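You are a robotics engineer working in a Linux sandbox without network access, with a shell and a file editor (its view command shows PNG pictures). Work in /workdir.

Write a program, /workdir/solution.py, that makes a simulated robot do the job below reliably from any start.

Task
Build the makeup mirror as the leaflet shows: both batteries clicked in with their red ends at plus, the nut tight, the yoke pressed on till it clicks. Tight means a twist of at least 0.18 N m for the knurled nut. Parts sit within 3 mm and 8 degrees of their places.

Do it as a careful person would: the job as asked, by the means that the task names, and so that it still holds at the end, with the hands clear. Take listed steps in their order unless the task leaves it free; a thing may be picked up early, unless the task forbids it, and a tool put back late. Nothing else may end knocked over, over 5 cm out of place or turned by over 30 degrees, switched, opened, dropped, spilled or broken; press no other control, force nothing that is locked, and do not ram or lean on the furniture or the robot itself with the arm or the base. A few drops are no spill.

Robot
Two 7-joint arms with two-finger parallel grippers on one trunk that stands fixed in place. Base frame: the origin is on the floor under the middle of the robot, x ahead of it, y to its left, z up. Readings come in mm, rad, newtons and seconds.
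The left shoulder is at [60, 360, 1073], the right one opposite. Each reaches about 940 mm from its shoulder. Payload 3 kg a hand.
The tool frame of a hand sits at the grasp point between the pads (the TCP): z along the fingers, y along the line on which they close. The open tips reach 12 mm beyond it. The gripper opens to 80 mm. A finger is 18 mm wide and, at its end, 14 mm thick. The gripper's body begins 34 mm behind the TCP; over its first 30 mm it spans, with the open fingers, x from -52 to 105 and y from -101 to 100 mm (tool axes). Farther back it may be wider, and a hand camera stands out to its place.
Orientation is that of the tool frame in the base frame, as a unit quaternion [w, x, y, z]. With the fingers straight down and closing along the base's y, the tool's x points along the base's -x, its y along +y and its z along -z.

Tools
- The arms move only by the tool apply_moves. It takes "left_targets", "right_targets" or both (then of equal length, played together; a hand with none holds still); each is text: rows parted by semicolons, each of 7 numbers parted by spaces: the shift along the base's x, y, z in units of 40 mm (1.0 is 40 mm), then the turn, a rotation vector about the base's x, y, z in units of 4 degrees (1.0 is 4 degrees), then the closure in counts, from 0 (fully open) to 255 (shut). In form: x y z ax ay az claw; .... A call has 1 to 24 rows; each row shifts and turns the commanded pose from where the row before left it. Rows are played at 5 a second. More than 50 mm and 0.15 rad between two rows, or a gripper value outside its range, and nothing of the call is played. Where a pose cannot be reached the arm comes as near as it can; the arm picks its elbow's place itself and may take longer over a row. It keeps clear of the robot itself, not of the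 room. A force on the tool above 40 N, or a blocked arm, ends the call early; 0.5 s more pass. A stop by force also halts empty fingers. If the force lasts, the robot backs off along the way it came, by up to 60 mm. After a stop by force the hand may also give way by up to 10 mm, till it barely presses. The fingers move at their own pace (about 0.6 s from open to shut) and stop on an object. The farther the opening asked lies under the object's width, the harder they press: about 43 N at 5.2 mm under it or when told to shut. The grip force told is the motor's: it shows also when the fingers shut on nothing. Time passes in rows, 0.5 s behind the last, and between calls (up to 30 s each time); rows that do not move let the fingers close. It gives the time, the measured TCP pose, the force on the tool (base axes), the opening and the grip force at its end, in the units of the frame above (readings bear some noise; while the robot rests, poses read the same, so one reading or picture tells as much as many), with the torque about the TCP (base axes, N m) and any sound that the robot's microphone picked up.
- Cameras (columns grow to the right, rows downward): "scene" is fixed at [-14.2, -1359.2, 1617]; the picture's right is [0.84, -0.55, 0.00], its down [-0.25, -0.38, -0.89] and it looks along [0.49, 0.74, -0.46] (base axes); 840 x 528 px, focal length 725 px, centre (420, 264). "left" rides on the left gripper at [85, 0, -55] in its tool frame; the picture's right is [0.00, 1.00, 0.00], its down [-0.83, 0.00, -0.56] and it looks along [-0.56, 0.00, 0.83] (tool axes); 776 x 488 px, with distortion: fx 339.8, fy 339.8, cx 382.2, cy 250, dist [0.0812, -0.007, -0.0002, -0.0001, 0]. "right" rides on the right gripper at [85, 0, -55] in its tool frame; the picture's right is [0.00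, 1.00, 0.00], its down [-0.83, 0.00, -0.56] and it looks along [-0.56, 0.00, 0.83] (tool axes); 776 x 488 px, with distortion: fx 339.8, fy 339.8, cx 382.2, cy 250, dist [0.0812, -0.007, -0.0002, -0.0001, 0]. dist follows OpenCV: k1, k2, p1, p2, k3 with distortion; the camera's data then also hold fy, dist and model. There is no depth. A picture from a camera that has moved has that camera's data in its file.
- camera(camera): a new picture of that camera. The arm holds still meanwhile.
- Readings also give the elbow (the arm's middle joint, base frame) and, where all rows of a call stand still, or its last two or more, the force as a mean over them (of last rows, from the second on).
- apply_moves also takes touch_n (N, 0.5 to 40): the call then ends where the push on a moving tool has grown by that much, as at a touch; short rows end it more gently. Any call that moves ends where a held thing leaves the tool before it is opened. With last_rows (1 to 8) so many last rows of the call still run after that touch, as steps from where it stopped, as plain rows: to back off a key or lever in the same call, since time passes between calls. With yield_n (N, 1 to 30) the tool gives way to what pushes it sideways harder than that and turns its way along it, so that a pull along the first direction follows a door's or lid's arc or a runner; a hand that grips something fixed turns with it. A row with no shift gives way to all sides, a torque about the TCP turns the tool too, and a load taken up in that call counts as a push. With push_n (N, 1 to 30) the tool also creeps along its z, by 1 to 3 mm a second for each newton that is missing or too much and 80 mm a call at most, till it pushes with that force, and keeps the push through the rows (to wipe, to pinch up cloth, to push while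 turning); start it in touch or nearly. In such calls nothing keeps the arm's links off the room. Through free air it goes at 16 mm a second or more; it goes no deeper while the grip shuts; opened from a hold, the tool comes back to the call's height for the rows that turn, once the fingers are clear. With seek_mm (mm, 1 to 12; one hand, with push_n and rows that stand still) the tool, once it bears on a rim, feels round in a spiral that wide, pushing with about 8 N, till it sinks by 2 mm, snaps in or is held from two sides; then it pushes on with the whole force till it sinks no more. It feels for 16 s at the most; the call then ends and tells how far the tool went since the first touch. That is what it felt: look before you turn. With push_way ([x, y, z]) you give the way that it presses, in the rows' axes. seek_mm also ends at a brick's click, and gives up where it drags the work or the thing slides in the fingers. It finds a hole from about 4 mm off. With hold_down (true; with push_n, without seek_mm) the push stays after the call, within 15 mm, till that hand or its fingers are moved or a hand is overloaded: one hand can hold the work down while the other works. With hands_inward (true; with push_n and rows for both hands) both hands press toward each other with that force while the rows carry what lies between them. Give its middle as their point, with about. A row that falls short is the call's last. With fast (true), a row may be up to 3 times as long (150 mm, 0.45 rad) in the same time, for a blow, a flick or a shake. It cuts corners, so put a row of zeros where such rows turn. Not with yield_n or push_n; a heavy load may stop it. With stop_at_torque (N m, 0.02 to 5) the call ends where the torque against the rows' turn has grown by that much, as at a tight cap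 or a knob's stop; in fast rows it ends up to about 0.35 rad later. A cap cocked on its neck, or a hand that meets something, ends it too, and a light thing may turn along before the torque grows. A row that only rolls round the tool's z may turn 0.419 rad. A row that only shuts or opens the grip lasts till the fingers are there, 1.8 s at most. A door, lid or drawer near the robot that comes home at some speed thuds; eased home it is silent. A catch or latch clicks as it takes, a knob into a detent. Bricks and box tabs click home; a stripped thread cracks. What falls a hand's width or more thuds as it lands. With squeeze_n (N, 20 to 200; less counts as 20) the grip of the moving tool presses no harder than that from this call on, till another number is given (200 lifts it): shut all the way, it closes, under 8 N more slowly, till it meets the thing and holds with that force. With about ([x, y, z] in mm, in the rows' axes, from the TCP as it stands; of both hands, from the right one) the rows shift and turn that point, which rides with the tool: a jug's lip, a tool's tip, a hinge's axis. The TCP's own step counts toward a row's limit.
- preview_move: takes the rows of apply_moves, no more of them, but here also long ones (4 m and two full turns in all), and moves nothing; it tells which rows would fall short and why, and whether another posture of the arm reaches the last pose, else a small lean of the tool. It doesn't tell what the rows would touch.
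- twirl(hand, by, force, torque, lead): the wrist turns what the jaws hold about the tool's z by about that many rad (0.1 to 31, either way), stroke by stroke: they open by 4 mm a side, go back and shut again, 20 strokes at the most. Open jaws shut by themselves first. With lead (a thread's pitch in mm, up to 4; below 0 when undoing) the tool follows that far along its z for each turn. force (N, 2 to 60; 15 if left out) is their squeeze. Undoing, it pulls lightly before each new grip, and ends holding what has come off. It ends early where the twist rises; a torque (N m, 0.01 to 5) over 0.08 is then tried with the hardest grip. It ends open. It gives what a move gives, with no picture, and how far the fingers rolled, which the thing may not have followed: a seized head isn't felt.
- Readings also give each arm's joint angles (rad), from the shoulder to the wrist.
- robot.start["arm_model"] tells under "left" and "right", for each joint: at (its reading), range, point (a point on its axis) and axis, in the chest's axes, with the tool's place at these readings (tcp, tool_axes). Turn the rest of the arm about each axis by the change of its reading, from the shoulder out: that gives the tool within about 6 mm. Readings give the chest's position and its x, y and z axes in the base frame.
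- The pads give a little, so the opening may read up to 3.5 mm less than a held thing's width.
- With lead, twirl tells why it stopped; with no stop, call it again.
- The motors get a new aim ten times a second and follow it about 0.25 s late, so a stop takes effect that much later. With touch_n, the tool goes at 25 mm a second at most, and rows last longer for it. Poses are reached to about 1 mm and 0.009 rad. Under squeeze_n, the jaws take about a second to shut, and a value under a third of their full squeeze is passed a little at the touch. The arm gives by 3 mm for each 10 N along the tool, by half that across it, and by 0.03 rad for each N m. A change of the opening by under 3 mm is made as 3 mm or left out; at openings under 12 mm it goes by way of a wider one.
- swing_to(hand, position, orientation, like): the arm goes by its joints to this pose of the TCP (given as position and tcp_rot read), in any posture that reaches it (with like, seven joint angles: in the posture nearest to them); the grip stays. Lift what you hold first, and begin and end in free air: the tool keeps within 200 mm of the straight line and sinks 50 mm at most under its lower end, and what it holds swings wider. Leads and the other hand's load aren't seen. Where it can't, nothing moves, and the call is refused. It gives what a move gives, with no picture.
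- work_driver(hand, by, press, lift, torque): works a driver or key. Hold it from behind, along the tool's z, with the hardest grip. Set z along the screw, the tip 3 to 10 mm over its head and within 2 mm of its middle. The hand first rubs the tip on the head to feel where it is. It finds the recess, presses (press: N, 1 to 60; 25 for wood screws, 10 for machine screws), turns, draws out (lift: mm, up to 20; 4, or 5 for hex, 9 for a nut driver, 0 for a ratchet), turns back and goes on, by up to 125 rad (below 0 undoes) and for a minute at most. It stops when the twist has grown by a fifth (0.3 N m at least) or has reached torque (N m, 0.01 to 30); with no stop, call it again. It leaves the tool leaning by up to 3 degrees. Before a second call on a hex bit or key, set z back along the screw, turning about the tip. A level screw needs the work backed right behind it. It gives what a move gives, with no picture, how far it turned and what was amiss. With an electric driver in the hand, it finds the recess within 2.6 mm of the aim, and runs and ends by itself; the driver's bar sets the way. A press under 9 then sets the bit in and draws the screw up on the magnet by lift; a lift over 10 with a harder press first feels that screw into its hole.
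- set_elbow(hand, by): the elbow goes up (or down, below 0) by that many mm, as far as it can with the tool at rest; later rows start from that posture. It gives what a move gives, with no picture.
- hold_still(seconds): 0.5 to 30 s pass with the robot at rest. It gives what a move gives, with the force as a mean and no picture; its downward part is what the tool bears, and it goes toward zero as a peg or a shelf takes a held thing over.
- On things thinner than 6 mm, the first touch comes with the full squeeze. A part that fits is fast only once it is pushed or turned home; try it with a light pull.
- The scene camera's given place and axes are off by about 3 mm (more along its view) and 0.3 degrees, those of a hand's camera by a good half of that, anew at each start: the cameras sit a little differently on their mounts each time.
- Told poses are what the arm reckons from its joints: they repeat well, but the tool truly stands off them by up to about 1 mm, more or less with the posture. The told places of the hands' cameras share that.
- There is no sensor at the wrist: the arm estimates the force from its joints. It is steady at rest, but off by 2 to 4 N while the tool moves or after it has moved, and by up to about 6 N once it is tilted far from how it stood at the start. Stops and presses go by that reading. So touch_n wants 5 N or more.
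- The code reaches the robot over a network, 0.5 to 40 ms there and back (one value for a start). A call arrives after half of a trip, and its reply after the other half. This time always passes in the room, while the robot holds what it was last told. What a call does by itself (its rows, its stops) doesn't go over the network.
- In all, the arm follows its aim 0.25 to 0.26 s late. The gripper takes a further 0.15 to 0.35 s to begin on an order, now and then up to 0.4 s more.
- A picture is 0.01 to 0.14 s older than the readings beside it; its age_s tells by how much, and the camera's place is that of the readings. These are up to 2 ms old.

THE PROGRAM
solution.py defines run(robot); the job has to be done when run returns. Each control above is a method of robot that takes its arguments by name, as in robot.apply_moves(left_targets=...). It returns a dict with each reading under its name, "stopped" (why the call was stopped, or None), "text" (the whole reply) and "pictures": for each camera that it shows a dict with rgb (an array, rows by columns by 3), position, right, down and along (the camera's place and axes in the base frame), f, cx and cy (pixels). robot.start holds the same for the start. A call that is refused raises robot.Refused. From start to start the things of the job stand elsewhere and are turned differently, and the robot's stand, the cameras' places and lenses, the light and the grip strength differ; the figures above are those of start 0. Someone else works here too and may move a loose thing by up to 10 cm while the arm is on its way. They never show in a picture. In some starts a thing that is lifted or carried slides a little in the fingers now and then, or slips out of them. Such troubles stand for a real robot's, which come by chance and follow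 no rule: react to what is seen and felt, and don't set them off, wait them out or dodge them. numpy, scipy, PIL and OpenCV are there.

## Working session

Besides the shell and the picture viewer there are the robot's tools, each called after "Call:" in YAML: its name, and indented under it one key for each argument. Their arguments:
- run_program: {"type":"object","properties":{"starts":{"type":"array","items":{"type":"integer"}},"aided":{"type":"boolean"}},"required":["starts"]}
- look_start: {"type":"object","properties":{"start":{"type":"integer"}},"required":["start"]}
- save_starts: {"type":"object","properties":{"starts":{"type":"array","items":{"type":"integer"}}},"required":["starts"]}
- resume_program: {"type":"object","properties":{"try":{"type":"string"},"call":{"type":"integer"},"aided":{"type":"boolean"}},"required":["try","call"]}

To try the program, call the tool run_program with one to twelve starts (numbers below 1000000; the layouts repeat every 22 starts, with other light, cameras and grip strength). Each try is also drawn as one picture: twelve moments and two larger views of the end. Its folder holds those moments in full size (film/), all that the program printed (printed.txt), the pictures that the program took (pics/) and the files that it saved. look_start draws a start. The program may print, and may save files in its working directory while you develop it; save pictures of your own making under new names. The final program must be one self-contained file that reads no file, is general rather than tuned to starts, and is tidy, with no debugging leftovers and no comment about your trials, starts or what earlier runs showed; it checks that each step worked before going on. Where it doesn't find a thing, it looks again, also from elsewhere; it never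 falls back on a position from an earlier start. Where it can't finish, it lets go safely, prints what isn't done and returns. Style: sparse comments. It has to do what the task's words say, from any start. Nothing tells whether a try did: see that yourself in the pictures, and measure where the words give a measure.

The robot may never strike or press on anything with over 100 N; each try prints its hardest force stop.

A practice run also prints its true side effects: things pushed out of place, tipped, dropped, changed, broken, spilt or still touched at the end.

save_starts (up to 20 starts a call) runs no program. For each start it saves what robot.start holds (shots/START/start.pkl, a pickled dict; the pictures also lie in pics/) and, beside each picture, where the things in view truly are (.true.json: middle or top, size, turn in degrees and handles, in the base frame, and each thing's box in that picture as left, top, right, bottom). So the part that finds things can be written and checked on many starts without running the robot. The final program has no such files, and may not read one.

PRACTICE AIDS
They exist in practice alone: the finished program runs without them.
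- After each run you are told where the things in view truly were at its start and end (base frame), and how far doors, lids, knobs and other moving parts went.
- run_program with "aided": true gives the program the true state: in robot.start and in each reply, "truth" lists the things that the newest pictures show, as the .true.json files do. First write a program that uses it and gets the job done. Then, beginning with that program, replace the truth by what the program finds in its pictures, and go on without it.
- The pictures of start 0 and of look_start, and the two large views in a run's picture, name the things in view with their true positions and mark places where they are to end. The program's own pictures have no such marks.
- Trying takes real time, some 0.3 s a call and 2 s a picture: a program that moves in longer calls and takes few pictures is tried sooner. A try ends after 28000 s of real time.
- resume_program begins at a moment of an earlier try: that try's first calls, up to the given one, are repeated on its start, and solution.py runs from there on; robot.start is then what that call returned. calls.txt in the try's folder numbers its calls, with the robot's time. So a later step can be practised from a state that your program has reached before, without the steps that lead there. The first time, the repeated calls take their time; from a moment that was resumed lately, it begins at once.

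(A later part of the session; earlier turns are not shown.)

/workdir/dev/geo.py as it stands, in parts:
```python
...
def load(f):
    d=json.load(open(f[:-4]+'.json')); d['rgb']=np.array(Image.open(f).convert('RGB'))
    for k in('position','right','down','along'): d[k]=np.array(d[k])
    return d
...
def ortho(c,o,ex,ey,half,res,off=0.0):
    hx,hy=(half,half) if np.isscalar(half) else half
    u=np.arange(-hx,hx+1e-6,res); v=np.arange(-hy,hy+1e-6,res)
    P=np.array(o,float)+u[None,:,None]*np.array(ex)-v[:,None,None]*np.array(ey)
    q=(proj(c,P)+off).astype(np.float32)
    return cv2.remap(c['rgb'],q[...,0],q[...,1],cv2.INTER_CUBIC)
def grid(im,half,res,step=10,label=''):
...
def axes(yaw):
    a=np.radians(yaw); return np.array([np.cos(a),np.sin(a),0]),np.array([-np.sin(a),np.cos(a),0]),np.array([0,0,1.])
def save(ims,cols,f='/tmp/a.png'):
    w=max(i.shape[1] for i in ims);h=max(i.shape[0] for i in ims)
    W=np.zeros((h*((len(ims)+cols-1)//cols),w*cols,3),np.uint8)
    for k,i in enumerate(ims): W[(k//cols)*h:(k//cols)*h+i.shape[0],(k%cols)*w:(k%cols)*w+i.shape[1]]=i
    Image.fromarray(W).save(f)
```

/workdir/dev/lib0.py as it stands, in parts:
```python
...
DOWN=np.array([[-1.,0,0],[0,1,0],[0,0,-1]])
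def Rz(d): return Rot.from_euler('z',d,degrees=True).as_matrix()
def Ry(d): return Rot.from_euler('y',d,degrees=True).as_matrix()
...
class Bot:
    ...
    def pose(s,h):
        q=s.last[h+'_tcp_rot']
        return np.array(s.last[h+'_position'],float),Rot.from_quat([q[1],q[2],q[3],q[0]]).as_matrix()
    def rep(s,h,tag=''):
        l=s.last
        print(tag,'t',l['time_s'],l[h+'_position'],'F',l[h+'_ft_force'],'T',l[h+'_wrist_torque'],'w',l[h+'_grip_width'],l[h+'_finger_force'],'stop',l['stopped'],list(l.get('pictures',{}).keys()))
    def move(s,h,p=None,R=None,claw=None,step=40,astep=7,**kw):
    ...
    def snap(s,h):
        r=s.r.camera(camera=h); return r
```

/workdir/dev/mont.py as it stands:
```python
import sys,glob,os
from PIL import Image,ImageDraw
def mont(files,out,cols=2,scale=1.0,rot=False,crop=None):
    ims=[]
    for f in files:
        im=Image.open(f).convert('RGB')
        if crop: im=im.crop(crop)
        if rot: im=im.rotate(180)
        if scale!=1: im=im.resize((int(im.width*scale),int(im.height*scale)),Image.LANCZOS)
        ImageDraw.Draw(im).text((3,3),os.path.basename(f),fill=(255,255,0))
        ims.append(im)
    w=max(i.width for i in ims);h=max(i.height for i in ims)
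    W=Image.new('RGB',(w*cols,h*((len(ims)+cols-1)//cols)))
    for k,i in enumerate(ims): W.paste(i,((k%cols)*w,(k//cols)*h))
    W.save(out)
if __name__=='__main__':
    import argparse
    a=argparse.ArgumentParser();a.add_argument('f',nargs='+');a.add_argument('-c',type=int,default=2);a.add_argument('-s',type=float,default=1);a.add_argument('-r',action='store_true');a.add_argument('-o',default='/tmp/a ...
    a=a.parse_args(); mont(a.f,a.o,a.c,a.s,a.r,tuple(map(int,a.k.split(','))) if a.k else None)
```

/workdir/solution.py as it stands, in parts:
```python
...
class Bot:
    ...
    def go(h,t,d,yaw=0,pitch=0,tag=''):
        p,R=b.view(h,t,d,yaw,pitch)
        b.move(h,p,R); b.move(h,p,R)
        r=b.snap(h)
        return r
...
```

View /tmp/a.png

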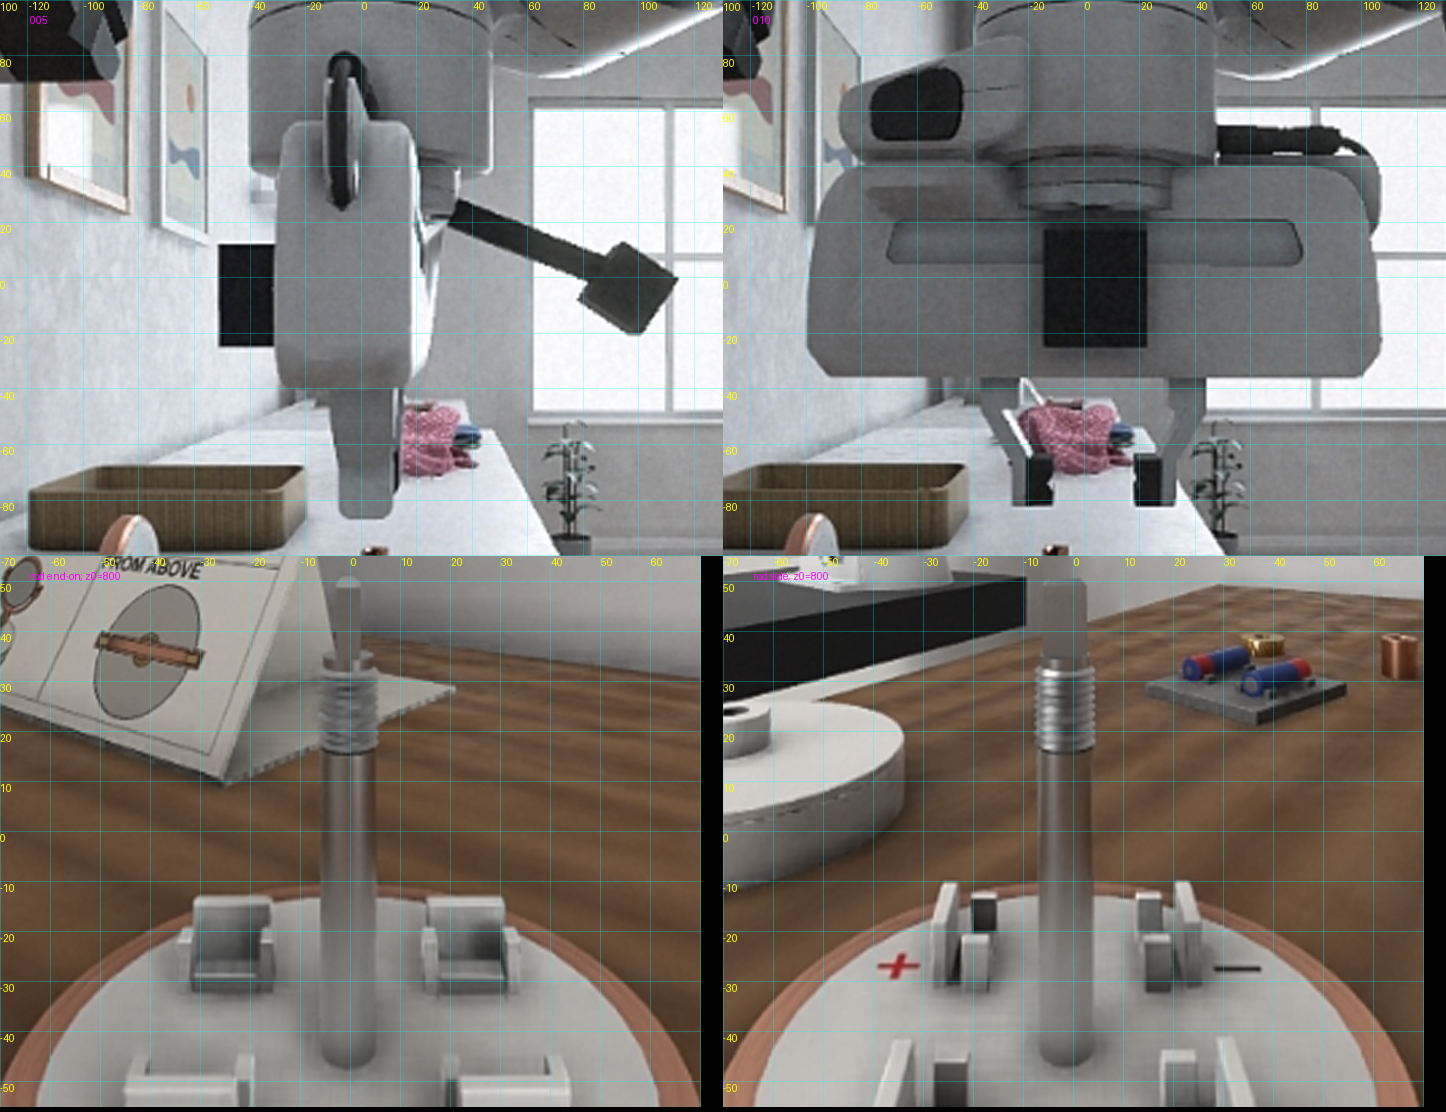

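```bash
cd /workdir; cat > /tmp/t.py <<'E'
import sys; sys.path.insert(0,'/workdir/dev')
from geo import *
D='/workdir/runs/004_start11/pics/'
D3='/workdir/runs/003_start11/pics/'
ims=[]
ex,ey,ez=axes(-104)
c=load(D+'027_right.png'); ims.append(grid(ortho(c,[542,-436,800],ex,ez,(85,55),0.22),(85,55),0.22,10,'yoke side z0=800'))
c=load(D3+'055_right.png'); ims.append(grid(ortho(c,[542,-436,843],ex,ey,(85,55),0.22),(85,55),0.22,10,'yoke top z=843'))
for f in ('040','052'):
    c=load(D+f+'_right.png'); ims.append(np.ascontiguousarray(c['rgb'][::-1,::-1]))
save(ims,2)
E
python3 /tmp/t.py
```

```text
(no output)
```

View /tmp/a.png

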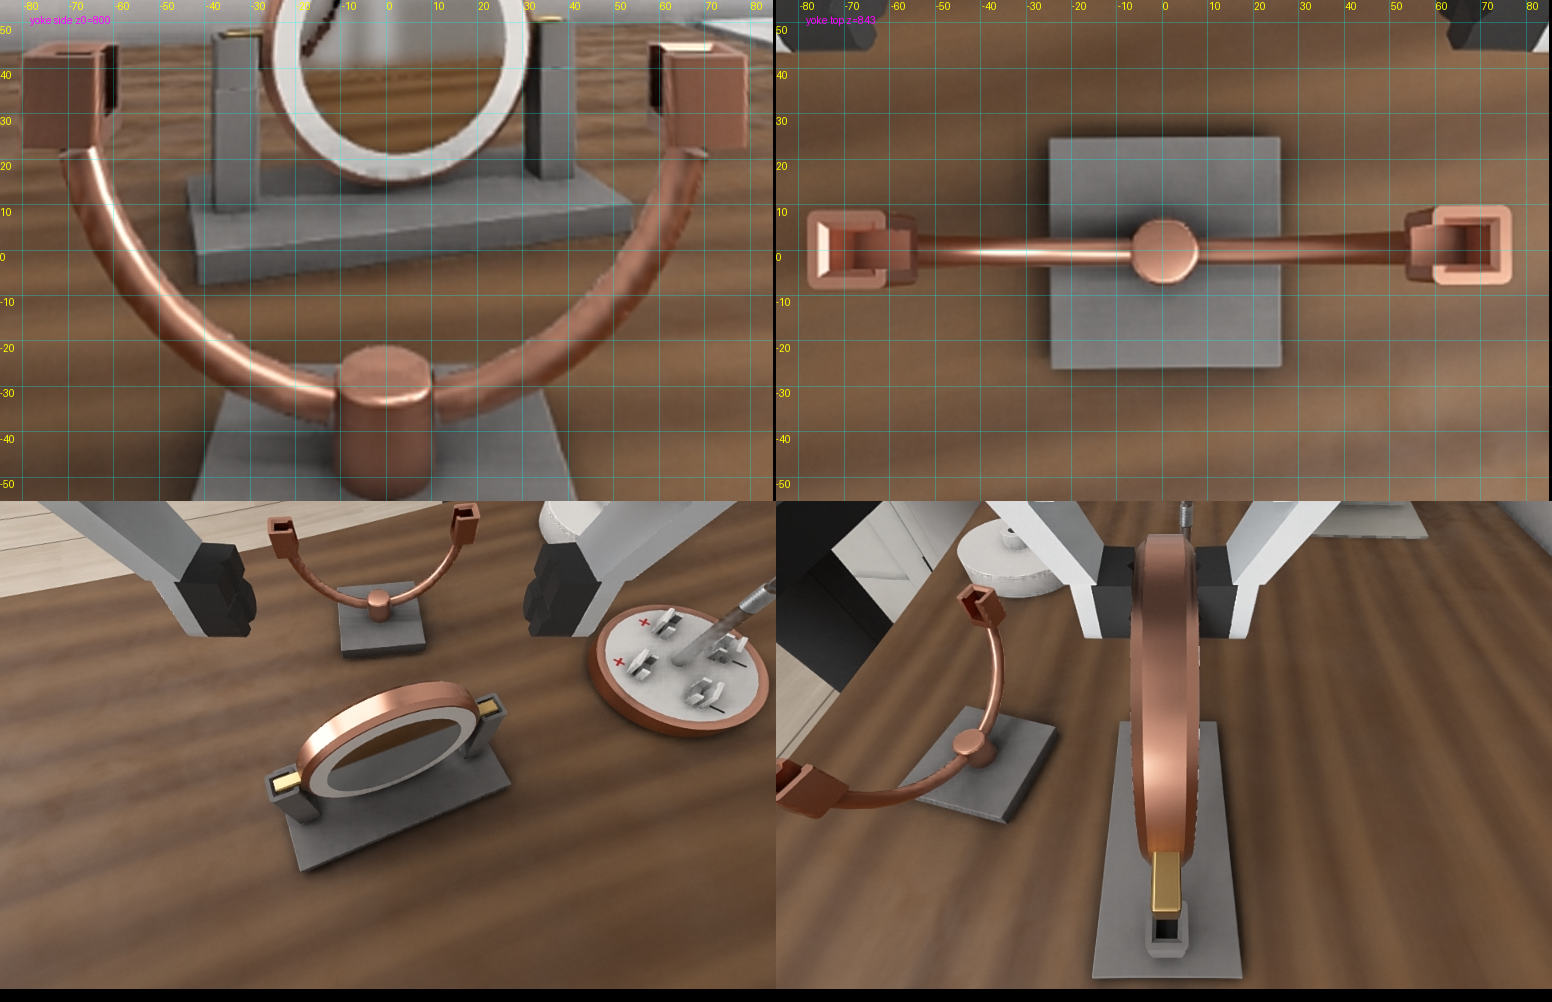

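```bash
cd /workdir; cat >> dev/lib0.py <<'E'
def tr(r,name):
    return [(t['centre'],t['yaw'],t['tilt']) for t in r['truth'] if t['name']==name]
def extra(r):
    return [l for l in r['text'].split('\n') if not l.startswith(('left','right','chest','time','head pan'))]
def hand(yaw,lean=0):
    # camera side points to azimuth yaw+180; positive lean raises the camera side
    return Rz(yaw)@Ry(lean)@DOWN
E
cat dev/lib0.py > solution.py; cat >> solution.py <<'E'
def run(robot):
    b=Bot(robot); h='right'
    def ang(R): return np.degrees(Rot.from_matrix(b.pose(h)[1]@R.T).as_rotvec()).round(2)
    b.move(h,[691,-214,900],DOWN); print(b.last[h+'_position'],ang(DOWN))
    for i in range(2):
        b.last=robot.apply_moves(right_targets='0 0 0 0 0 0 0'); print('zero',b.last[h+'_position'],ang(DOWN))
    for ax in range(3):
      for sg in (1,1,1,1,-1,-1,-1,-1):
        v=[0]*7; v[ax]=sg*0.01
        b.last=robot.apply_moves(right_targets=' '.join(map(str,v))); print(ax,sg*.4,b.last[h+'_position'],ang(DOWN),b.last[h+'_ft_force'])
    for sg in (1,1,1,-1,-1,-1):
        b.last=robot.apply_moves(right_targets='0 0 0 0 0 %f 0'%(sg*0.1)); print('rz',sg*.4,b.last[h+'_position'],ang(DOWN))
    R=hand(33)
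    b.move(h,[691,-214,880],R,claw=150)
    b.move(h,[691,-214,845],R,step=10); b.rep(h)
    b.move(h,claw=255,squeeze_n=60); b.rep(h)
    b.move(h,[691,-214,852],R,step=2); b.rep(h,'lifted')
    b.move(h,[691,-214,845],R,step=2); b.rep(h,'down')
    b.move(h,[691,-214,845],hand(63),astep=3); b.rep(h,'turned')
    b.move(h,[671,-120,845],hand(63),step=5); b.rep(h,'slid')
    b.move(h,[671,-120,845],hand(93),astep=3); b.rep(h,'turned')
    b.move(h,claw=150); b.rep(h)
    b.move(h,[671,-120,950]); print(tr(b.snap(h),'mirror base'))
E
```

```text
(no output)
```

Call:
run_program:
  starts: [11]
  aided: true

```text
start 11: the program ran to its end; ended at 42 s after 44 calls; force stops 1, the hardest at 40 N; side effects: none; picture: runs/005_start11/film.png
truly, at the start (base frame, mm): mirror base middle [691.0, -214.0, 794.0], turned -147.0 degrees; battery cover middle [500.0, -159.0, 759.0], turned 17.0 degrees; column middle [675.0, 206.0, 752.0], turned 72.0 degrees; mirror head middle [704.0, -482.0, 813.0], turned -88.0 degrees; battery middle [586.0, 112.0, 755.0], turned -106.0 degrees; battery middle [629.0, 101.0, 755.0], turned 74.0 degrees; knurled nut middle [576.0, 224.0, 746.0], turned -29.0 degrees; yoke middle [542.0, -436.0, 797.0], turned -104.0 degrees; yoke rest middle [542.0, -436.0, 752.0], turned -104.0 degrees; battery rest middle [607.0, 106.0, 746.0], turned -106.0 degrees; mirror rest middle [704.0, -482.0, 779.0], turned -88.0 degrees; mirror leaflet middle [918.0, 128.0, 873.0], turned -95.0 degrees
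truly, at the end (base frame, mm): mirror base middle [670.0, -119.0, 794.0], turned -101.0 degrees; battery cover middle [500.0, -159.0, 759.0], turned 17.0 degrees; column middle [675.0, 206.0, 752.0], turned 72.0 degrees; mirror head middle [704.0, -482.0, 813.0], turned -88.0 degrees; battery middle [586.0, 112.0, 755.0], turned -106.0 degrees; battery middle [629.0, 101.0, 755.0], turned 74.0 degrees; knurled nut middle [576.0, 224.0, 746.0], turned -29.0 degrees; yoke middle [542.0, -436.0, 797.0], turned -104.0 degrees; battery rest middle [607.0, 106.0, 746.0], turned -106.0 degrees; mirror leaflet middle [918.0, 128.0, 873.0], turned -95.0 degrees; yoke rest middle [542.0, -436.0, 752.0], turned -104.0 degrees; mirror rest middle [704.0, -482.0, 779.0], turned -88.0 degrees
13.8, 899.7] [0. 0. 0.] [-1.1, -2.4, -1.2]
0 -0.4 [692.0, -213.8, 899.7] [0. 0. 0.] [-0.9, -2.5, -1.1]
0 -0.4 [692.0, -213.8, 899.7] [0. 0. 0.] [-0.9, -2.4, -1.2]
0 -0.4 [691.2, -213.7, 899.6] [0. 0. 0.] [-1.0, -1.2, -0.1]
0 -0.4 [691.2, -213.8, 899.5] [0. 0. 0.] [-1.1, -1.2, -0.1]
1 0.4 [691.2, -213.8, 899.5] [0. 0. 0.] [-1.0, -1.2, 0.0]
1 0.4 [690.5, -212.3, 899.5] [0. 0. 0.] [-0.1, -1.5, -1.2]
1 0.4 [690.6, -212.5, 899.5] [0. 0. 0.] [-0.4, -1.4, -1.2]
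1 0.4 [690.6, -212.5, 899.5] [0. 0. 0.] [-0.4, -1.3, -1.2]
1 -0.4 [690.6, -212.5, 899.5] [0. 0. 0.] [-0.3, -1.4, -1.2]
1 -0.4 [690.6, -212.4, 899.5] [0. 0. 0.] [-0.4, -1.3, -1.3]
1 -0.4 [690.8, -212.9, 899.7] [0. 0. 0.] [-0.6, -1.6, -1.2]
1 -0.4 [690.7, -213.9, 899.7] [0. 0. 0.] [-1.3, -1.1, -1.2]
2 0.4 [690.7, -213.8, 899.7] [0. 0. 0.] [-1.5, -1.2, -1.2]
2 0.4 [690.8, -213.7, 900.9] [0. 0. 0.] [-1.4, -0.7, -2.0]
2 0.4 [690.8, -213.7, 900.8] [0. 0. 0.] [-1.5, -0.7, -1.9]
2 0.4 [690.9, -213.8, 901.7] [0. 0. 0.] [-0.4, 0.4, -1.6]
2 -0.4 [690.7, -213.6, 900.7] [0. 0. 0.] [0.2, 0.1, -1.7]
2 -0.4 [690.8, -213.6, 900.8] [0. 0. 0.] [0.3, 0.1, -1.8]
2 -0.4 [690.8, -213.6, 900.8] [0. 0. 0.] [0.2, 0.1, -1.8]
2 -0.4 [690.7, -213.7, 899.5] [0. 0. 0.] [0.5, 0.0, -0.4]
rz 0.4 [690.7, -213.7, 899.6] [0.   0.   0.46]
rz 0.4 [690.7, -213.7, 899.5] [0.   0.   1.03]
rz 0.4 [690.7, -213.8, 899.5] [0.   0.   1.03]
rz -0.4 [690.7, -213.7, 899.5] [0.   0.   1.03]
rz -0.4 [690.7, -213.7, 899.5] [0.   0.   0.46]
rz -0.4 [690.7, -213.7, 899.5] [0. 0. 0.]
 t 27.3 [690.9, -214.2, 845.0] F [-0.4, 0.2, 0.9] T [0.11, -0.07, 0.25] w 32.6 0.0 stop None []
 t 28.6 [690.9, -214.4, 845.1] F [1.0, -1.2, -0.4] T [0.21, 0.02, 0.21] w 11.1 34.7 stop None []
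lifted t 29.9 [689.7, -214.4, 848.5] F [-1.0, -0.4, -11.3] T [0.16, -0.19, 0.16] w 4.5 34.9 stop None []
down t 30.8 [692.0, -214.2, 847.1] F [-4.8, 0.2, -4.2] T [0.15, -0.4, 0.25] w 4.5 35.2 stop None []
turned t 33.5 [690.7, -213.9, 846.8] F [-1.5, 1.3, 1.0] T [0.09, -0.07, -0.13] w 4.5 34.9 stop None []
slid t 38.1 [672.2, -123.7, 846.6] F [-0.9, -9.2, 4.8] T [0.46, -0.19, 0.22] w 4.5 34.7 stop None []
turned t 40.0 [670.7, -117.8, 846.4] F [-1.3, -1.5, -0.2] T [0.48, -0.16, 0.02] w 4.5 34.9 stop stopped in row 8 (right hand): the force on the tool passed its limit at 40 N (the readings are from after the stop); the commanded pose is now the measured one []
 t 41.1 [671.7, -118.0, 846.2] F [-1.0, -0.6, 0.0] T [0.16, -0.27, 0.1] w 32.5 0.1 stop None []
[([670.0, -119.0, 794.0], -101.0, 0)]
```

```bash
cd /workdir; head -24 runs/005_start11/printed.txt
```

```text
[691.5, -213.3, 899.9] [0.   0.11 0.  ]
zero [691.3, -213.5, 899.6] [0. 0. 0.]
zero [691.3, -213.5, 899.7] [0. 0. 0.]
0 0.4 [691.3, -213.5, 899.6] [0. 0. 0.] [-1.4, -2.2, -1.0]
0 0.4 [691.3, -213.5, 899.6] [0. 0. 0.] [-1.3, -2.0, -0.9]
0 0.4 [692.0, -213.9, 899.7] [0. 0. 0.] [-1.0, -2.3, -1.3]
0 0.4 [691.9, -213.8, 899.7] [0. 0. 0.] [-1.1, -2.4, -1.2]
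0 -0.4 [692.0, -213.8, 899.7] [0. 0. 0.] [-0.9, -2.5, -1.1]
0 -0.4 [692.0, -213.8, 899.7] [0. 0. 0.] [-0.9, -2.4, -1.2]
0 -0.4 [691.2, -213.7, 899.6] [0. 0. 0.] [-1.0, -1.2, -0.1]
0 -0.4 [691.2, -213.8, 899.5] [0. 0. 0.] [-1.1, -1.2, -0.1]
1 0.4 [691.2, -213.8, 899.5] [0. 0. 0.] [-1.0, -1.2, 0.0]
1 0.4 [690.5, -212.3, 899.5] [0. 0. 0.] [-0.1, -1.5, -1.2]
1 0.4 [690.6, -212.5, 899.5] [0. 0. 0.] [-0.4, -1.4, -1.2]
1 0.4 [690.6, -212.5, 899.5] [0. 0. 0.] [-0.4, -1.3, -1.2]
1 -0.4 [690.6, -212.5, 899.5] [0. 0. 0.] [-0.3, -1.4, -1.2]
1 -0.4 [690.6, -212.4, 899.5] [0. 0. 0.] [-0.4, -1.3, -1.3]
1 -0.4 [690.8, -212.9, 899.7] [0. 0. 0.] [-0.6, -1.6, -1.2]
1 -0.4 [690.7, -213.9, 899.7] [0. 0. 0.] [-1.3, -1.1, -1.2]
2 0.4 [690.7, -213.8, 899.7] [0. 0. 0.] [-1.5, -1.2, -1.2]
2 0.4 [690.8, -213.7, 900.9] [0. 0. 0.] [-1.4, -0.7, -2.0]
2 0.4 [690.8, -213.7, 900.8] [0. 0. 0.] [-1.5, -0.7, -1.9]
2 0.4 [690.9, -213.8, 901.7] [0. 0. 0.] [-0.4, 0.4, -1.6]
2 -0.4 [690.7, -213.6, 900.7] [0. 0. 0.] [0.2, 0.1, -1.7]
```

```bash
cd /workdir/runs/005_start11; ls film; tail -12 calls.txt; python3 /workdir/dev/mont.py -c 2 -s 0.8 film/09* film/10*
```

```text
00_0s.png
01_5s.png
02_5s.png
03_11s.png
04_16s.png
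05_22s.png
06_22s.png
07_27s.png
08_34s.png
09_40s.png
10_40s.png
11_42s.png
33 24.5 s apply_moves
34 26.0 s apply_moves
35 27.3 s apply_moves
36 28.6 s apply_moves
37 29.9 s apply_moves
38 30.8 s apply_moves
39 33.5 s apply_moves
40 38.1 s apply_moves
41 40.0 s apply_moves
42 41.1 s apply_moves
43 42.2 s apply_moves
44 42.2 s camera
```

View /tmp/a.png

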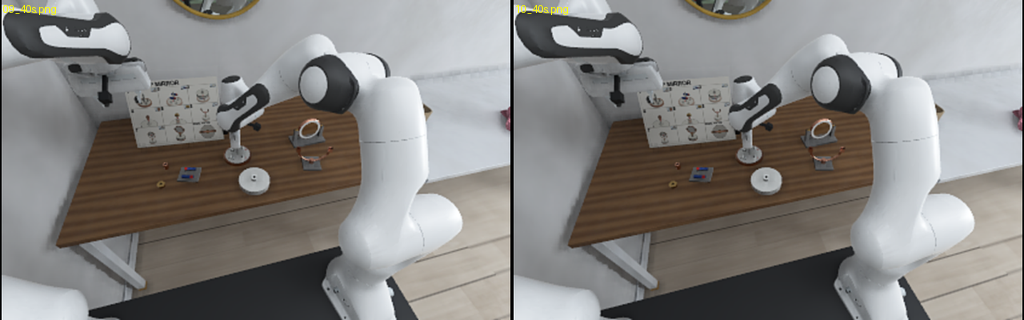

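```bash
cd /workdir; cat > dev/layouts.py <<'E'
import json,numpy as np
def layout(s):
    th={}
    for k in (s%22,s%22+22):
        if k>39: continue
        for c in ['scene','left','right']:
            for t in json.load(open(f'/workdir/shots/{k}/pics/000_{c}.true.json'))['things']:
                n=t['name']
                if n=='battery': n='b%d'%(t['yaw']>0)
                th[n]=t
    return th
E
cat > /tmp/t.py <<'E'
import sys; sys.path.insert(0,'/workdir/dev')
from lib0 import *; from layouts import *
SH={'L':np.array([60,360,1073.]),'R':np.array([60,-360,1073.])}
def reach(a,p,R):
    z=R[:,2]; c=np.array(p)-207*z; v=SH[a]-c; ax=v@z; rad=np.linalg.norm(v-ax*z)
    return int(np.hypot(ax,rad-88))
for s in range(22):
    L=layout(s); B=np.array(L['mirror base']['centre']); by=L['mirror base']['yaw']
    out='%2d base %s %4d |'%(s,B[:2].astype(int),by)
    for a in 'RL':
        o=[]
        for sg in (1,-1):
            d=Rz(by)@[0,sg*27,0]; R=hand(by+90*sg,10)
            o.append(reach(a,[B[0]+d[0],B[1]+d[1],778],R))
        out+=' %s slots %s nut %d head %d |'%(a,o,reach(a,[B[0],B[1],828],DOWN),reach(a,[B[0],B[1],995],DOWN))
    for n,z in (('b0',762),('b1',762),('battery cover',780),('column',765),('knurled nut',754),('yoke',770),('mirror head',862)):
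        c=L[n]['centre']; out+=' %s %d/%d'%(n.split()[-1][:3],reach('R',[c[0],c[1],z],DOWN),reach('L',[c[0],c[1],z],DOWN))
    print(out, L.get('mirror leaflet',{}).get('centre',''))
E
python3 /tmp/t.py
```

```text
 0 base [ 769 -129]    3 | R slots [682, 650] nut 658 head 670 | L slots [743, 817] nut 774 head 783 | b0 612/607 b1 649/646 cov 835/764 col 539/708 nut 711/614 yok 502/897 hea 780/1138 
 1 base [ 669 -235]  -49 | R slots [595, 491] nut 535 head 549 | L slots [775, 766] nut 764 head 774 | b0 521/582 b1 555/620 cov 666/707 col 429/590 nut 553/507 yok 538/1007 hea 666/1058 
 2 base [740 -76] -114 | R slots [698, 616] nut 650 head 661 | L slots [787, 667] nut 720 head 731 | b0 489/471 b1 519/507 cov 737/519 col 523/619 nut 747/669 yok 444/792 hea 642/1052 
 3 base [ 674 -212] -101 | R slots [607, 499] nut 544 head 558 | L slots [809, 707] nut 752 head 762 | b0 521/542 b1 557/577 cov 680/664 col 482/618 nut 673/487 yok 461/861 hea 638/1023 
 4 base [ 767 -266] -167 | R slots [640, 628] nut 626 head 638 | L slots [912, 813] nut 857 head 865 | b0 561/544 b1 590/585 cov 726/700 col 509/672 nut 869/602 yok 477/869 hea 650/1030 [987.0, 81.0, 873.0]
 5 base [ 666 -227] -177 | R slots [533, 552] nut 533 head 547 | L slots [807, 718] nut 756 head 766 | b0 535/602 b1 575/634 cov 724/840 col 708/709 nut 745/665 yok 599/974 hea 818/1162 
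 6 base [ 791 -170]  149 | R slots [632, 718] nut 668 head 679 | L slots [827, 816] nut 815 head 825 | b0 629/550 b1 668/586 cov 803/773 col 720/555 nut 777/526 yok 491/891 hea 813/1091 
 7 base [ 783 -191] -130 | R slots [699, 626] nut 655 head 667 | L slots [888, 766] nut 821 head 831 | b0 632/613 b1 675/632 cov 796/546 col 751/707 nut 612/466 yok 451/738 hea 690/1003 [967.0, 179.0, 873.0]
 8 base [ 692 -198]  173 | R slots [552, 596] nut 565 head 578 | L slots [796, 728] nut 756 head 766 | b0 512/512 b1 539/553 cov 777/644 col 681/692 nut 843/541 yok 495/859 hea 698/1055 
 9 base [770  76]   -2 | R slots [786, 719] nut 746 head 756 | L slots [664, 705] nut 677 head 688 | b0 561/509 b1 599/541 cov 878/613 col 605/657 nut 767/463 yok 451/854 hea 582/915 
10 base [ 738 -208]    2 | R slots [627, 605] nut 608 head 620 | L slots [762, 844] nut 797 head 806 | b0 555/538 b1 589/576 cov 765/688 col 518/751 nut 744/551 yok 471/826 hea 700/1006 
11 base [ 691 -214] -147 | R slots [590, 549] nut 560 head 574 | L slots [830, 713] nut 765 head 775 | b0 627/504 b1 652/547 cov 404/598 col 754/555 nut 700/459 yok 411/848 hea 567/972 [918.0, 128.0, 873.0]
12 base [ 698 -190] -177 | R slots [569, 594] nut 573 head 586 | L slots [803, 719] nut 755 head 765 | b0 651/547 b1 668/590 cov 806/565 col 571/633 nut 665/412 yok 394/714 hea 551/929 
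13 base [781 -97]  -90 | R slots [744, 630] nut 680 head 691 | L slots [824, 721] nut 766 head 776 | b0 615/581 b1 658/605 cov 826/766 col 698/523 nut 833/543 yok 488/842 hea 700/1045 
14 base [ 772 -267]  180 | R slots [631, 646] nut 631 head 643 | L slots [907, 826] nut 861 head 870 | b0 682/619 b1 698/662 cov 500/663 col 693/769 nut 680/450 yok 502/932 hea 691/1049 [931.0, 174.0, 873.0]
15 base [ 641 -152]  -47 | R slots [593, 484] nut 530 head 544 | L slots [700, 688] nut 687 head 698 | b0 533/496 b1 571/527 cov 760/534 col 687/560 nut 677/419 yok 471/804 hea 636/1015 [972.0, -47.0, 873.0]
16 base [ 803 -191]  -25 | R slots [719, 645] nut 675 head 686 | L slots [831, 856] nut 837 head 846 | b0 610/609 b1 651/643 cov 799/702 col 504/643 nut 740/586 yok 573/995 hea 737/1052 
17 base [ 808 -117] -160 | R slots [708, 704] nut 699 head 710 | L slots [854, 757] nut 800 head 809 | b0 600/559 b1 643/587 cov 778/712 col 839/546 nut 856/602 yok 477/812 hea 746/996 
18 base [ 715 -262] -121 | R slots [629, 537] nut 575 head 588 | L slots [881, 762] nut 816 head 825 | b0 618/656 b1 639/700 cov 731/632 col 635/548 nut 729/502 yok 539/954 hea 709/1088 
19 base [ 777 -179]  -93 | R slots [717, 602] nut 652 head 664 | L slots [866, 765] nut 809 head 819 | b0 586/540 b1 629/563 cov 720/716 col 781/637 nut 762/549 yok 438/849 hea 627/940 
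20 base [ 704 -151]  -80 | R slots [657, 538] nut 590 head 603 | L slots [781, 701] nut 735 head 745 | b0 604/551 b1 628/595 cov 761/498 col 681/679 nut 774/685 yok 528/960 hea 680/1054 
21 base [ 733 -159]   57 | R slots [584, 662] nut 615 head 627 | L slots [708, 829] nut 762 head 772 | b0 674/592 b1 702/635 cov 809/586 col 677/416 nut 633/452 yok 480/846 hea 610/989 
```

```bash
cd /workdir; cat > dev/lib1.py <<'E'
import numpy as np, cv2, math
from scipy.spatial.transform import Rotation as Rot
DOWN=np.array([[-1.,0,0],[0,1,0],[0,0,-1]])
def Rz(d): return Rot.from_euler('z',d,degrees=True).as_matrix()
def Ry(d): return Rot.from_euler('y',d,degrees=True).as_matrix()
def Rx(d): return Rot.from_euler('x',d,degrees=True).as_matrix()
CAM=np.array([85.,0,-55]); LOOK=np.array([-0.5635,0,0.8261]); UP=np.array([0,0,1.])
def hand(yaw,lean=0,roll=0): return Rz(yaw)@Rx(roll)@Ry(lean)@DOWN
def claw(w): return int(round(255*(1-w/80)))
def tr(r,name): return [(t['centre'],t['yaw'],t['tilt']) for t in r['truth'] if t['name']==name]
def extra(r): return [l for l in r['text'].split('\n') if not l.startswith(('left','right','chest','time','head pan'))]
class Arm:
    def __init__(s,robot,h,grip=0):
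        s.r=robot; s.h=h; s.last=robot.start; s.grip=grip; s.cmd=s.pose()
    def pose(s):
        q=s.last[s.h+'_tcp_rot']
        return np.array(s.last[s.h+'_position'],float),Rot.from_quat([q[1],q[2],q[3],q[0]]).as_matrix()
    def rep(s,tag=''):
        l=s.last;h=s.h
        print(tag,l['time_s'],l[h+'_position'],'F',l[h+'_ft_force'],'T',l[h+'_wrist_torque'],'w',l[h+'_grip_width'],l[h+'_finger_force'],extra(l))
    def move(s,p=None,R=None,w=None,step=40,astep=7,rows=1,**kw):
        p0,R0=s.cmd
        p=p0 if p is None else np.array(p,float); R=R0 if R is None else R
        if w is not None: s.grip=claw(w)
        d=p-p0; a=np.degrees(Rot.from_matrix(R@R0.T).as_rotvec())
        n=max(rows,math.ceil(np.linalg.norm(d)/step),math.ceil(np.linalg.norm(a)/astep))
        row=' '.join('%.4f'%v for v in list(d/40/n)+list(a/4/n))+' %d'%s.grip
        s.cmd=(p,R)
        while n>0:
            k=min(n,24); n-=k
            s.last=s.r.apply_moves(**{s.h+'_targets':';'.join([row]*k)},**kw)
            if s.last['stopped']: break
        if s.last['stopped'] or 'push_n' in kw or 'yield_n' in kw: s.cmd=s.pose()
        return s.last
    def by(s,d,**kw): return s.move(s.cmd[0]+d,**kw)
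    def snap(s): return s.r.camera(camera=s.h)
E
cat dev/lib1.py > solution.py; cat >> solution.py <<'E'
def run(robot):
    a=Arm(robot,'right'); L=Arm(robot,'left')
    L.move([450,380,1100])
    B,by,_=tr(robot.start,'mirror base')[0]; B=np.array(B)
    for c,beta,_ in tr(robot.start,'battery'):
        sg=1 if beta<0 else -1
        R=hand(beta+90*sg,0); c=np.array(c); off=np.array([0,0,10.])
        a.move([c[0],c[1],930],R,w=64); a.move(c-R@off+30*UP); a.snap()
        a.move(c-R@off,step=10,touch_n=10); a.rep('down')
        a.move(w=0,squeeze_n=30); a.rep('grip')
        a.by(30*UP,step=10); a.rep('lift'); r=a.snap(); print(tr(r,'battery'))
        a.by(130*UP)
        R=hand(by+90*sg,10); s=B+Rz(by)@[0,27*sg,0]; s[2]=768
        a.move([s[0],s[1],930],hand(0))
        a.move(s-R@off+140*UP,R)
        a.move(s-R@off+25*UP,step=20); a.rep('above'); r=a.snap(); print(tr(r,'battery'),s)
        a.move(s-R@off,step=3,touch_n=6); a.rep('touch'); r=a.snap(); print(tr(r,'battery'))
        a.move(w=58); a.rep('open'); r=a.snap(); print(tr(r,'battery'))
        a.by(15*UP,step=10); a.move(w=0); 
        a.move(s-R@off+5*UP,step=3,touch_n=8); a.rep('touch2');r=a.snap(); print(tr(r,'battery'))
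        a.move(rows=10,push_n=28,push_way=[0,0,-1]); a.rep('push');r=a.snap(); print(tr(r,'battery'))
        a.by(130*UP,w=60); r=a.snap(); print(tr(r,'battery'),tr(r,'mirror base'))
        a.move([s[0],s[1],930],hand(0))
E
```

```text
(no output)
```

Call:
run_program:
  starts: [11]
  aided: true

```text
start 11: the program ran to its end; ended at 67 s after 51 calls; force stops 0; side effects: none; picture: runs/006_start11/film.png
truly, at the start (base frame, mm): mirror base middle [691.0, -214.0, 794.0], turned -147.0 degrees; battery cover middle [500.0, -159.0, 759.0], turned 17.0 degrees; column middle [675.0, 206.0, 752.0], turned 72.0 degrees; mirror head middle [704.0, -482.0, 813.0], turned -88.0 degrees; battery middle [586.0, 112.0, 755.0], turned -106.0 degrees; battery middle [629.0, 101.0, 755.0], turned 74.0 degrees; knurled nut middle [576.0, 224.0, 746.0], turned -29.0 degrees; yoke middle [542.0, -436.0, 797.0], turned -104.0 degrees; yoke rest middle [542.0, -436.0, 752.0], turned -104.0 degrees; battery rest middle [607.0, 106.0, 746.0], turned -106.0 degrees; mirror rest middle [704.0, -482.0, 779.0], turned -88.0 degrees; mirror leaflet middle [918.0, 128.0, 873.0], turned -95.0 degrees
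truly, at the end (base frame, mm): mirror base middle [691.0, -214.0, 794.0], turned -147.0 degrees; battery cover middle [500.0, -159.0, 759.0], turned 17.0 degrees; column middle [675.0, 206.0, 752.0], turned 72.0 degrees; mirror head middle [704.0, -482.0, 813.0], turned -88.0 degrees; battery middle [706.0, -237.0, 767.0], turned -147.0 degrees; battery middle [677.0, -192.0, 767.0], turned -146.0 degrees; knurled nut middle [576.0, 224.0, 746.0], turned -29.0 degrees; yoke middle [542.0, -436.0, 797.0], turned -104.0 degrees; yoke rest middle [542.0, -436.0, 752.0], turned -104.0 degrees; mirror rest middle [704.0, -482.0, 779.0], turned -88.0 degrees; battery rest middle [608.0, 106.0, 746.0], turned -106.0 degrees; mirror leaflet middle [918.0, 128.0, 873.0], turned -95.0 degrees
.0], -147.0, 0), ([629.0, 101.0, 755.0], 74.0, 9)]
touch2 26.1 [706.8, -237.8, 791.8] F [-0.4, -1.5, 1.5] T [0.45, -0.12, 0.37] w 0.1 0.0 ["stopped in row 5 (right hand): the force on the tool changed by as much as was asked; the commanded pose now lies on the row's line, as far along as the tool got"]
[([706.0, -237.0, 772.0], -147.0, 1), ([629.0, 101.0, 755.0], 74.0, 9)]
push 28.7 [708.6, -239.5, 786.1] F [-9.6, -4.5, 28.2] T [0.34, -0.05, 0.3] w 0.8 2.4 ['heard: snap']
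[([706.0, -237.0, 767.0], -147.0, 23), ([629.0, 101.0, 755.0], 74.0, 9)]
[([706.0, -237.0, 767.0], -147.0, 23), ([629.0, 101.0, 755.0], 74.0, 9)] [([691.0, -214.0, 794.0], -147.0, 0)]
down 37.9 [627.3, 102.6, 760.2] F [-0.2, -0.6, 0.5] T [0.27, -0.14, 0.16] w 64.3 0.0 ["stopped in row 3 (right hand): the force on the tool changed by as much as was asked; the commanded pose now lies on the row's line, as far along as the tool got"]
grip 39.2 [628.1, 102.2, 760.5] F [-0.8, -1.3, -0.5] T [0.33, -0.21, 0.22] w 49.8 27.3 []
lift 40.4 [627.8, 102.2, 789.5] F [-0.5, -0.7, -2.6] T [0.13, -0.12, 0.07] w 49.8 27.2 []
[([706.0, -237.0, 767.0], -147.0, 23), ([629.0, 102.0, 784.0], 74.0, 11)]
above 49.8 [674.3, -189.6, 801.4] F [-1.2, -1.0, -1.3] T [0.21, -0.14, 0.24] w 49.7 27.0 []
[([706.0, -237.0, 767.0], -147.0, 23), ([674.0, -189.0, 794.0], -147.0, 21)] [ 676.29474605 -191.35589467  768.        ]
touch 52.0 [674.8, -189.9, 784.8] F [-0.5, -0.7, 0.6] T [0.25, 0.03, 0.23] w 49.7 27.4 ["stopped in row 9 (right hand): the force on the tool changed by as much as was asked; the commanded pose now lies on the row's line, as far along as the tool got"]
[([706.0, -237.0, 767.0], -147.0, 23), ([675.0, -190.0, 777.0], -147.0, 21)]
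open 53.2 [674.7, -189.9, 784.8] F [-0.4, -1.0, 0.8] T [0.25, 0.04, 0.22] w 57.7 0.1 []
[([706.0, -237.0, 767.0], -147.0, 23), ([676.0, -192.0, 774.0], -146.0, 20)]
touch2 58.1 [675.0, -189.1, 790.4] F [-0.1, -0.9, -2.0] T [0.11, -0.07, 0.18] w 0.8 0.0 ["stopped in row 6 (right hand): the force on the tool changed by as much as was asked; the commanded pose now lies on the row's line, as far along as the tool got"]
[([706.0, -237.0, 767.0], -147.0, 23), ([677.0, -192.0, 771.0], -146.0, 21)]
push 60.7 [675.3, -189.1, 786.0] F [-12.1, -1.4, 27.5] T [-0.22, 0.07, 0.07] w 1.0 0.6 ['heard: snap']
[([706.0, -237.0, 767.0], -147.0, 23), ([677.0, -192.0, 767.0], -146.0, 22)]
[([706.0, -237.0, 767.0], -147.0, 23), ([677.0, -192.0, 767.0], -146.0, 22)] [([691.0, -214.0, 794.0], -147.0, 0)]
```

```bash
cd /workdir; head -c 1600 runs/006_start11/printed.txt
```

```text
down 7.5 [585.9, 113.0, 765.2] F [0.5, -0.4, 0.8] T [0.28, 0.01, 0.37] w 64.0 0.1 []
grip 9.0 [585.9, 112.9, 764.7] F [-0.4, 0.0, 1.4] T [0.17, -0.07, 0.4] w 49.6 27.4 []
lift 10.3 [585.7, 112.7, 794.8] F [0.7, -0.9, -2.0] T [0.21, -0.05, 0.2] w 49.6 27.5 []
[([586.0, 112.0, 785.0], -106.0, 9), ([629.0, 101.0, 755.0], 74.0, 9)]
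above 18.2 [706.6, -237.9, 801.7] F [0.5, -1.6, -0.9] T [0.51, -0.05, 0.11] w 49.6 27.6 []
[([706.0, -237.0, 789.0], -147.0, 0), ([629.0, 101.0, 755.0], 74.0, 9)] [ 705.70525395 -236.64410533  768.        ]
touch 20.5 [706.8, -238.3, 785.0] F [0.6, -0.8, -1.7] T [0.18, -0.12, 0.24] w 49.6 27.2 ["stopped in row 9 (right hand): the force on the tool changed by as much as was asked; the commanded pose now lies on the row's line, as far along as the tool got"]
[([706.0, -237.0, 772.0], -147.0, 0), ([629.0, 101.0, 755.0], 74.0, 9)]
open 21.6 [707.1, -238.4, 785.8] F [-0.7, -0.5, -1.1] T [0.25, -0.09, 0.09] w 57.5 0.0 []
[([706.0, -237.0, 772.0], -147.0, 0), ([629.0, 101.0, 755.0], 74.0, 9)]
touch2 26.1 [706.8, -237.8, 791.8] F [-0.4, -1.5, 1.5] T [0.45, -0.12, 0.37] w 0.1 0.0 ["stopped in row 5 (right hand): the force on the tool changed by as much as was asked; the commanded pose now lies on the row's line, as far along as the tool got"]
[([706.0, -237.0, 772.0], -147.0, 1), ([629.0, 101.0, 755.0], 74.0, 9)]
push 28.7 [708.6, -239.5, 786.1] F [-9.6, -4.5, 28.2] T [0.34, -0.05, 0.3] w 0.8 2.4 ['heard: snap']
[([706.0, -237.0, 767.0], -147.0, 23), ([629.0, 101.0, 755.0], 74.0, 9)]
[([706.0, -237.0, 767.0], -147.0, 23), ([629.0, 101.0, 755.0], 74.0, 9)] [([
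```

```bash
cd /workdir/runs/006_start11/pics; ls *right.png | tr '\n' ' '; python3 /workdir/dev/mont.py -r -c 3 -s 0.9 -k 100,100,664,488 $(ls *right.png | sed -n '2,5p;7p;9p')
```

```text
000_right.png 005_right.png 009_right.png 016_right.png 018_right.png 020_right.png 025_right.png 027_right.png 030_right.png 035_right.png 039_right.png 046_right.png 048_right.png 051_right.png 055_right.png 058_right.png 060_right.png 
```

View /tmp/a.png

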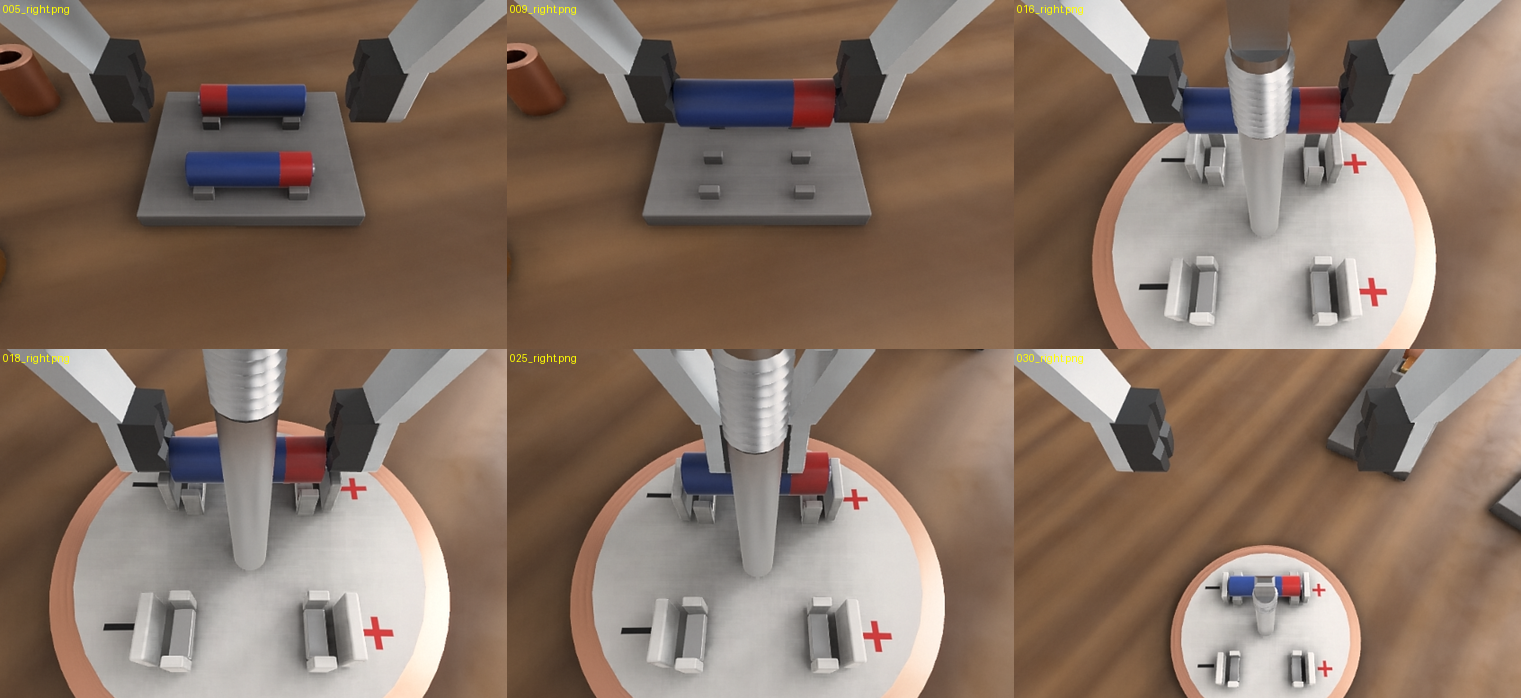

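```bash
cd /workdir; python3 - <<'E'
s=open('dev/lib1.py').read()
s=s.replace("""        if s.last['stopped'] or 'push_n' in kw or 'yield_n' in kw: s.cmd=s.pose()
""","""        if s.last['stopped'] or 'push_n' in kw or 'yield_n' in kw: s.cmd=s.pose()
        else:
            m,Rm=s.pose(); s.cmd=(m+np.clip(p-m,-1,1),R if np.linalg.norm(Rot.from_matrix(R@Rm.T).as_rotvec())<0.012 else Rm)
""")
s+='''    def go(s,p,R=None,**kw):
        R=s.cmd[1] if R is None else R
        s.move(p,R,**kw)
        for i in range(2):
            if s.last['stopped']: break
            if np.linalg.norm(s.cmd[0]-p)>0.2 or np.abs(s.cmd[1]-R).max()>1e-3: s.move(p,R)
    def do(s,name,**kw):
        s.last=getattr(s.r,name)(hand=s.h,**kw); s.cmd=s.pose()
'''
open('dev/lib1.py','w').write(s)
E
cat dev/lib1.py > solution.py; cat >> solution.py <<'E'
def run(robot):
    a=Arm(robot,'right')
    B=np.array([691,-214,0.]); by=-147
    def T(n): r=a.snap(); print('   ',tr(r,n),tr(r,'mirror base')); return r
    print(robot.start.keys())
    c=np.array([500,-159,783.5]); R=hand(180,42); o=Rz(180)@[1.3,0,0]
    a.go([500,-159,950],hand(90),w=50); a.go(c+o+100*UP,R); a.go(c+o+30*UP); a.snap()
    a.move(c+o,step=10,touch_n=10); a.rep('down')
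    a.move(w=0,squeeze_n=60); a.rep('grip')
    a.by(30*UP,step=10); a.rep('lift'); T('battery cover')
    a.by(110*UP)
    a.go(B+o+925*UP); a.go(B+o+900*UP);a.rep('above'); T('battery cover')
    a.move(B+o+795*UP,step=5,touch_n=10); a.rep('down'); T('battery cover')
    a.move(w=45); a.by(100*UP); T('battery cover')
    # column
    c=np.array([675,206,767.]); R=hand(42,-20)
    a.go([600,0,950],hand(90),w=50); a.go(c+100*UP,R); a.go(c+30*UP); a.snap()
    a.move(c,step=10,touch_n=10); a.rep('down')
    a.move(w=0,squeeze_n=40); a.rep('grip')
    a.by(30*UP,step=10); a.rep('lift'); T('column')
    a.by(120*UP)
    a.go(B+915*UP); a.go(B+885*UP);a.rep('above'); T('column')
    a.move(B+818*UP,step=5,touch_n=10); a.rep('down'); T('column')
    a.move(w=45); a.by(100*UP); T('column')
    # nut
    c=np.array([576,224,754.]); R=hand(40,0)
    a.go(c+170*UP,R,w=55); a.go(c+30*UP); a.snap()
    a.move(c,step=10,touch_n=10); a.rep('down')
    a.move(w=0,squeeze_n=40); a.rep('grip')
    a.by(30*UP,step=10); a.rep('lift'); T('knurled nut')
    a.by(120*UP)
    a.go(B+900*UP); a.go(B+870*UP);a.rep('above'); T('knurled nut')
    a.move(B+834*UP,step=5,touch_n=6); a.rep('down'); T('knurled nut')
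E
```

```text
(no output)
```

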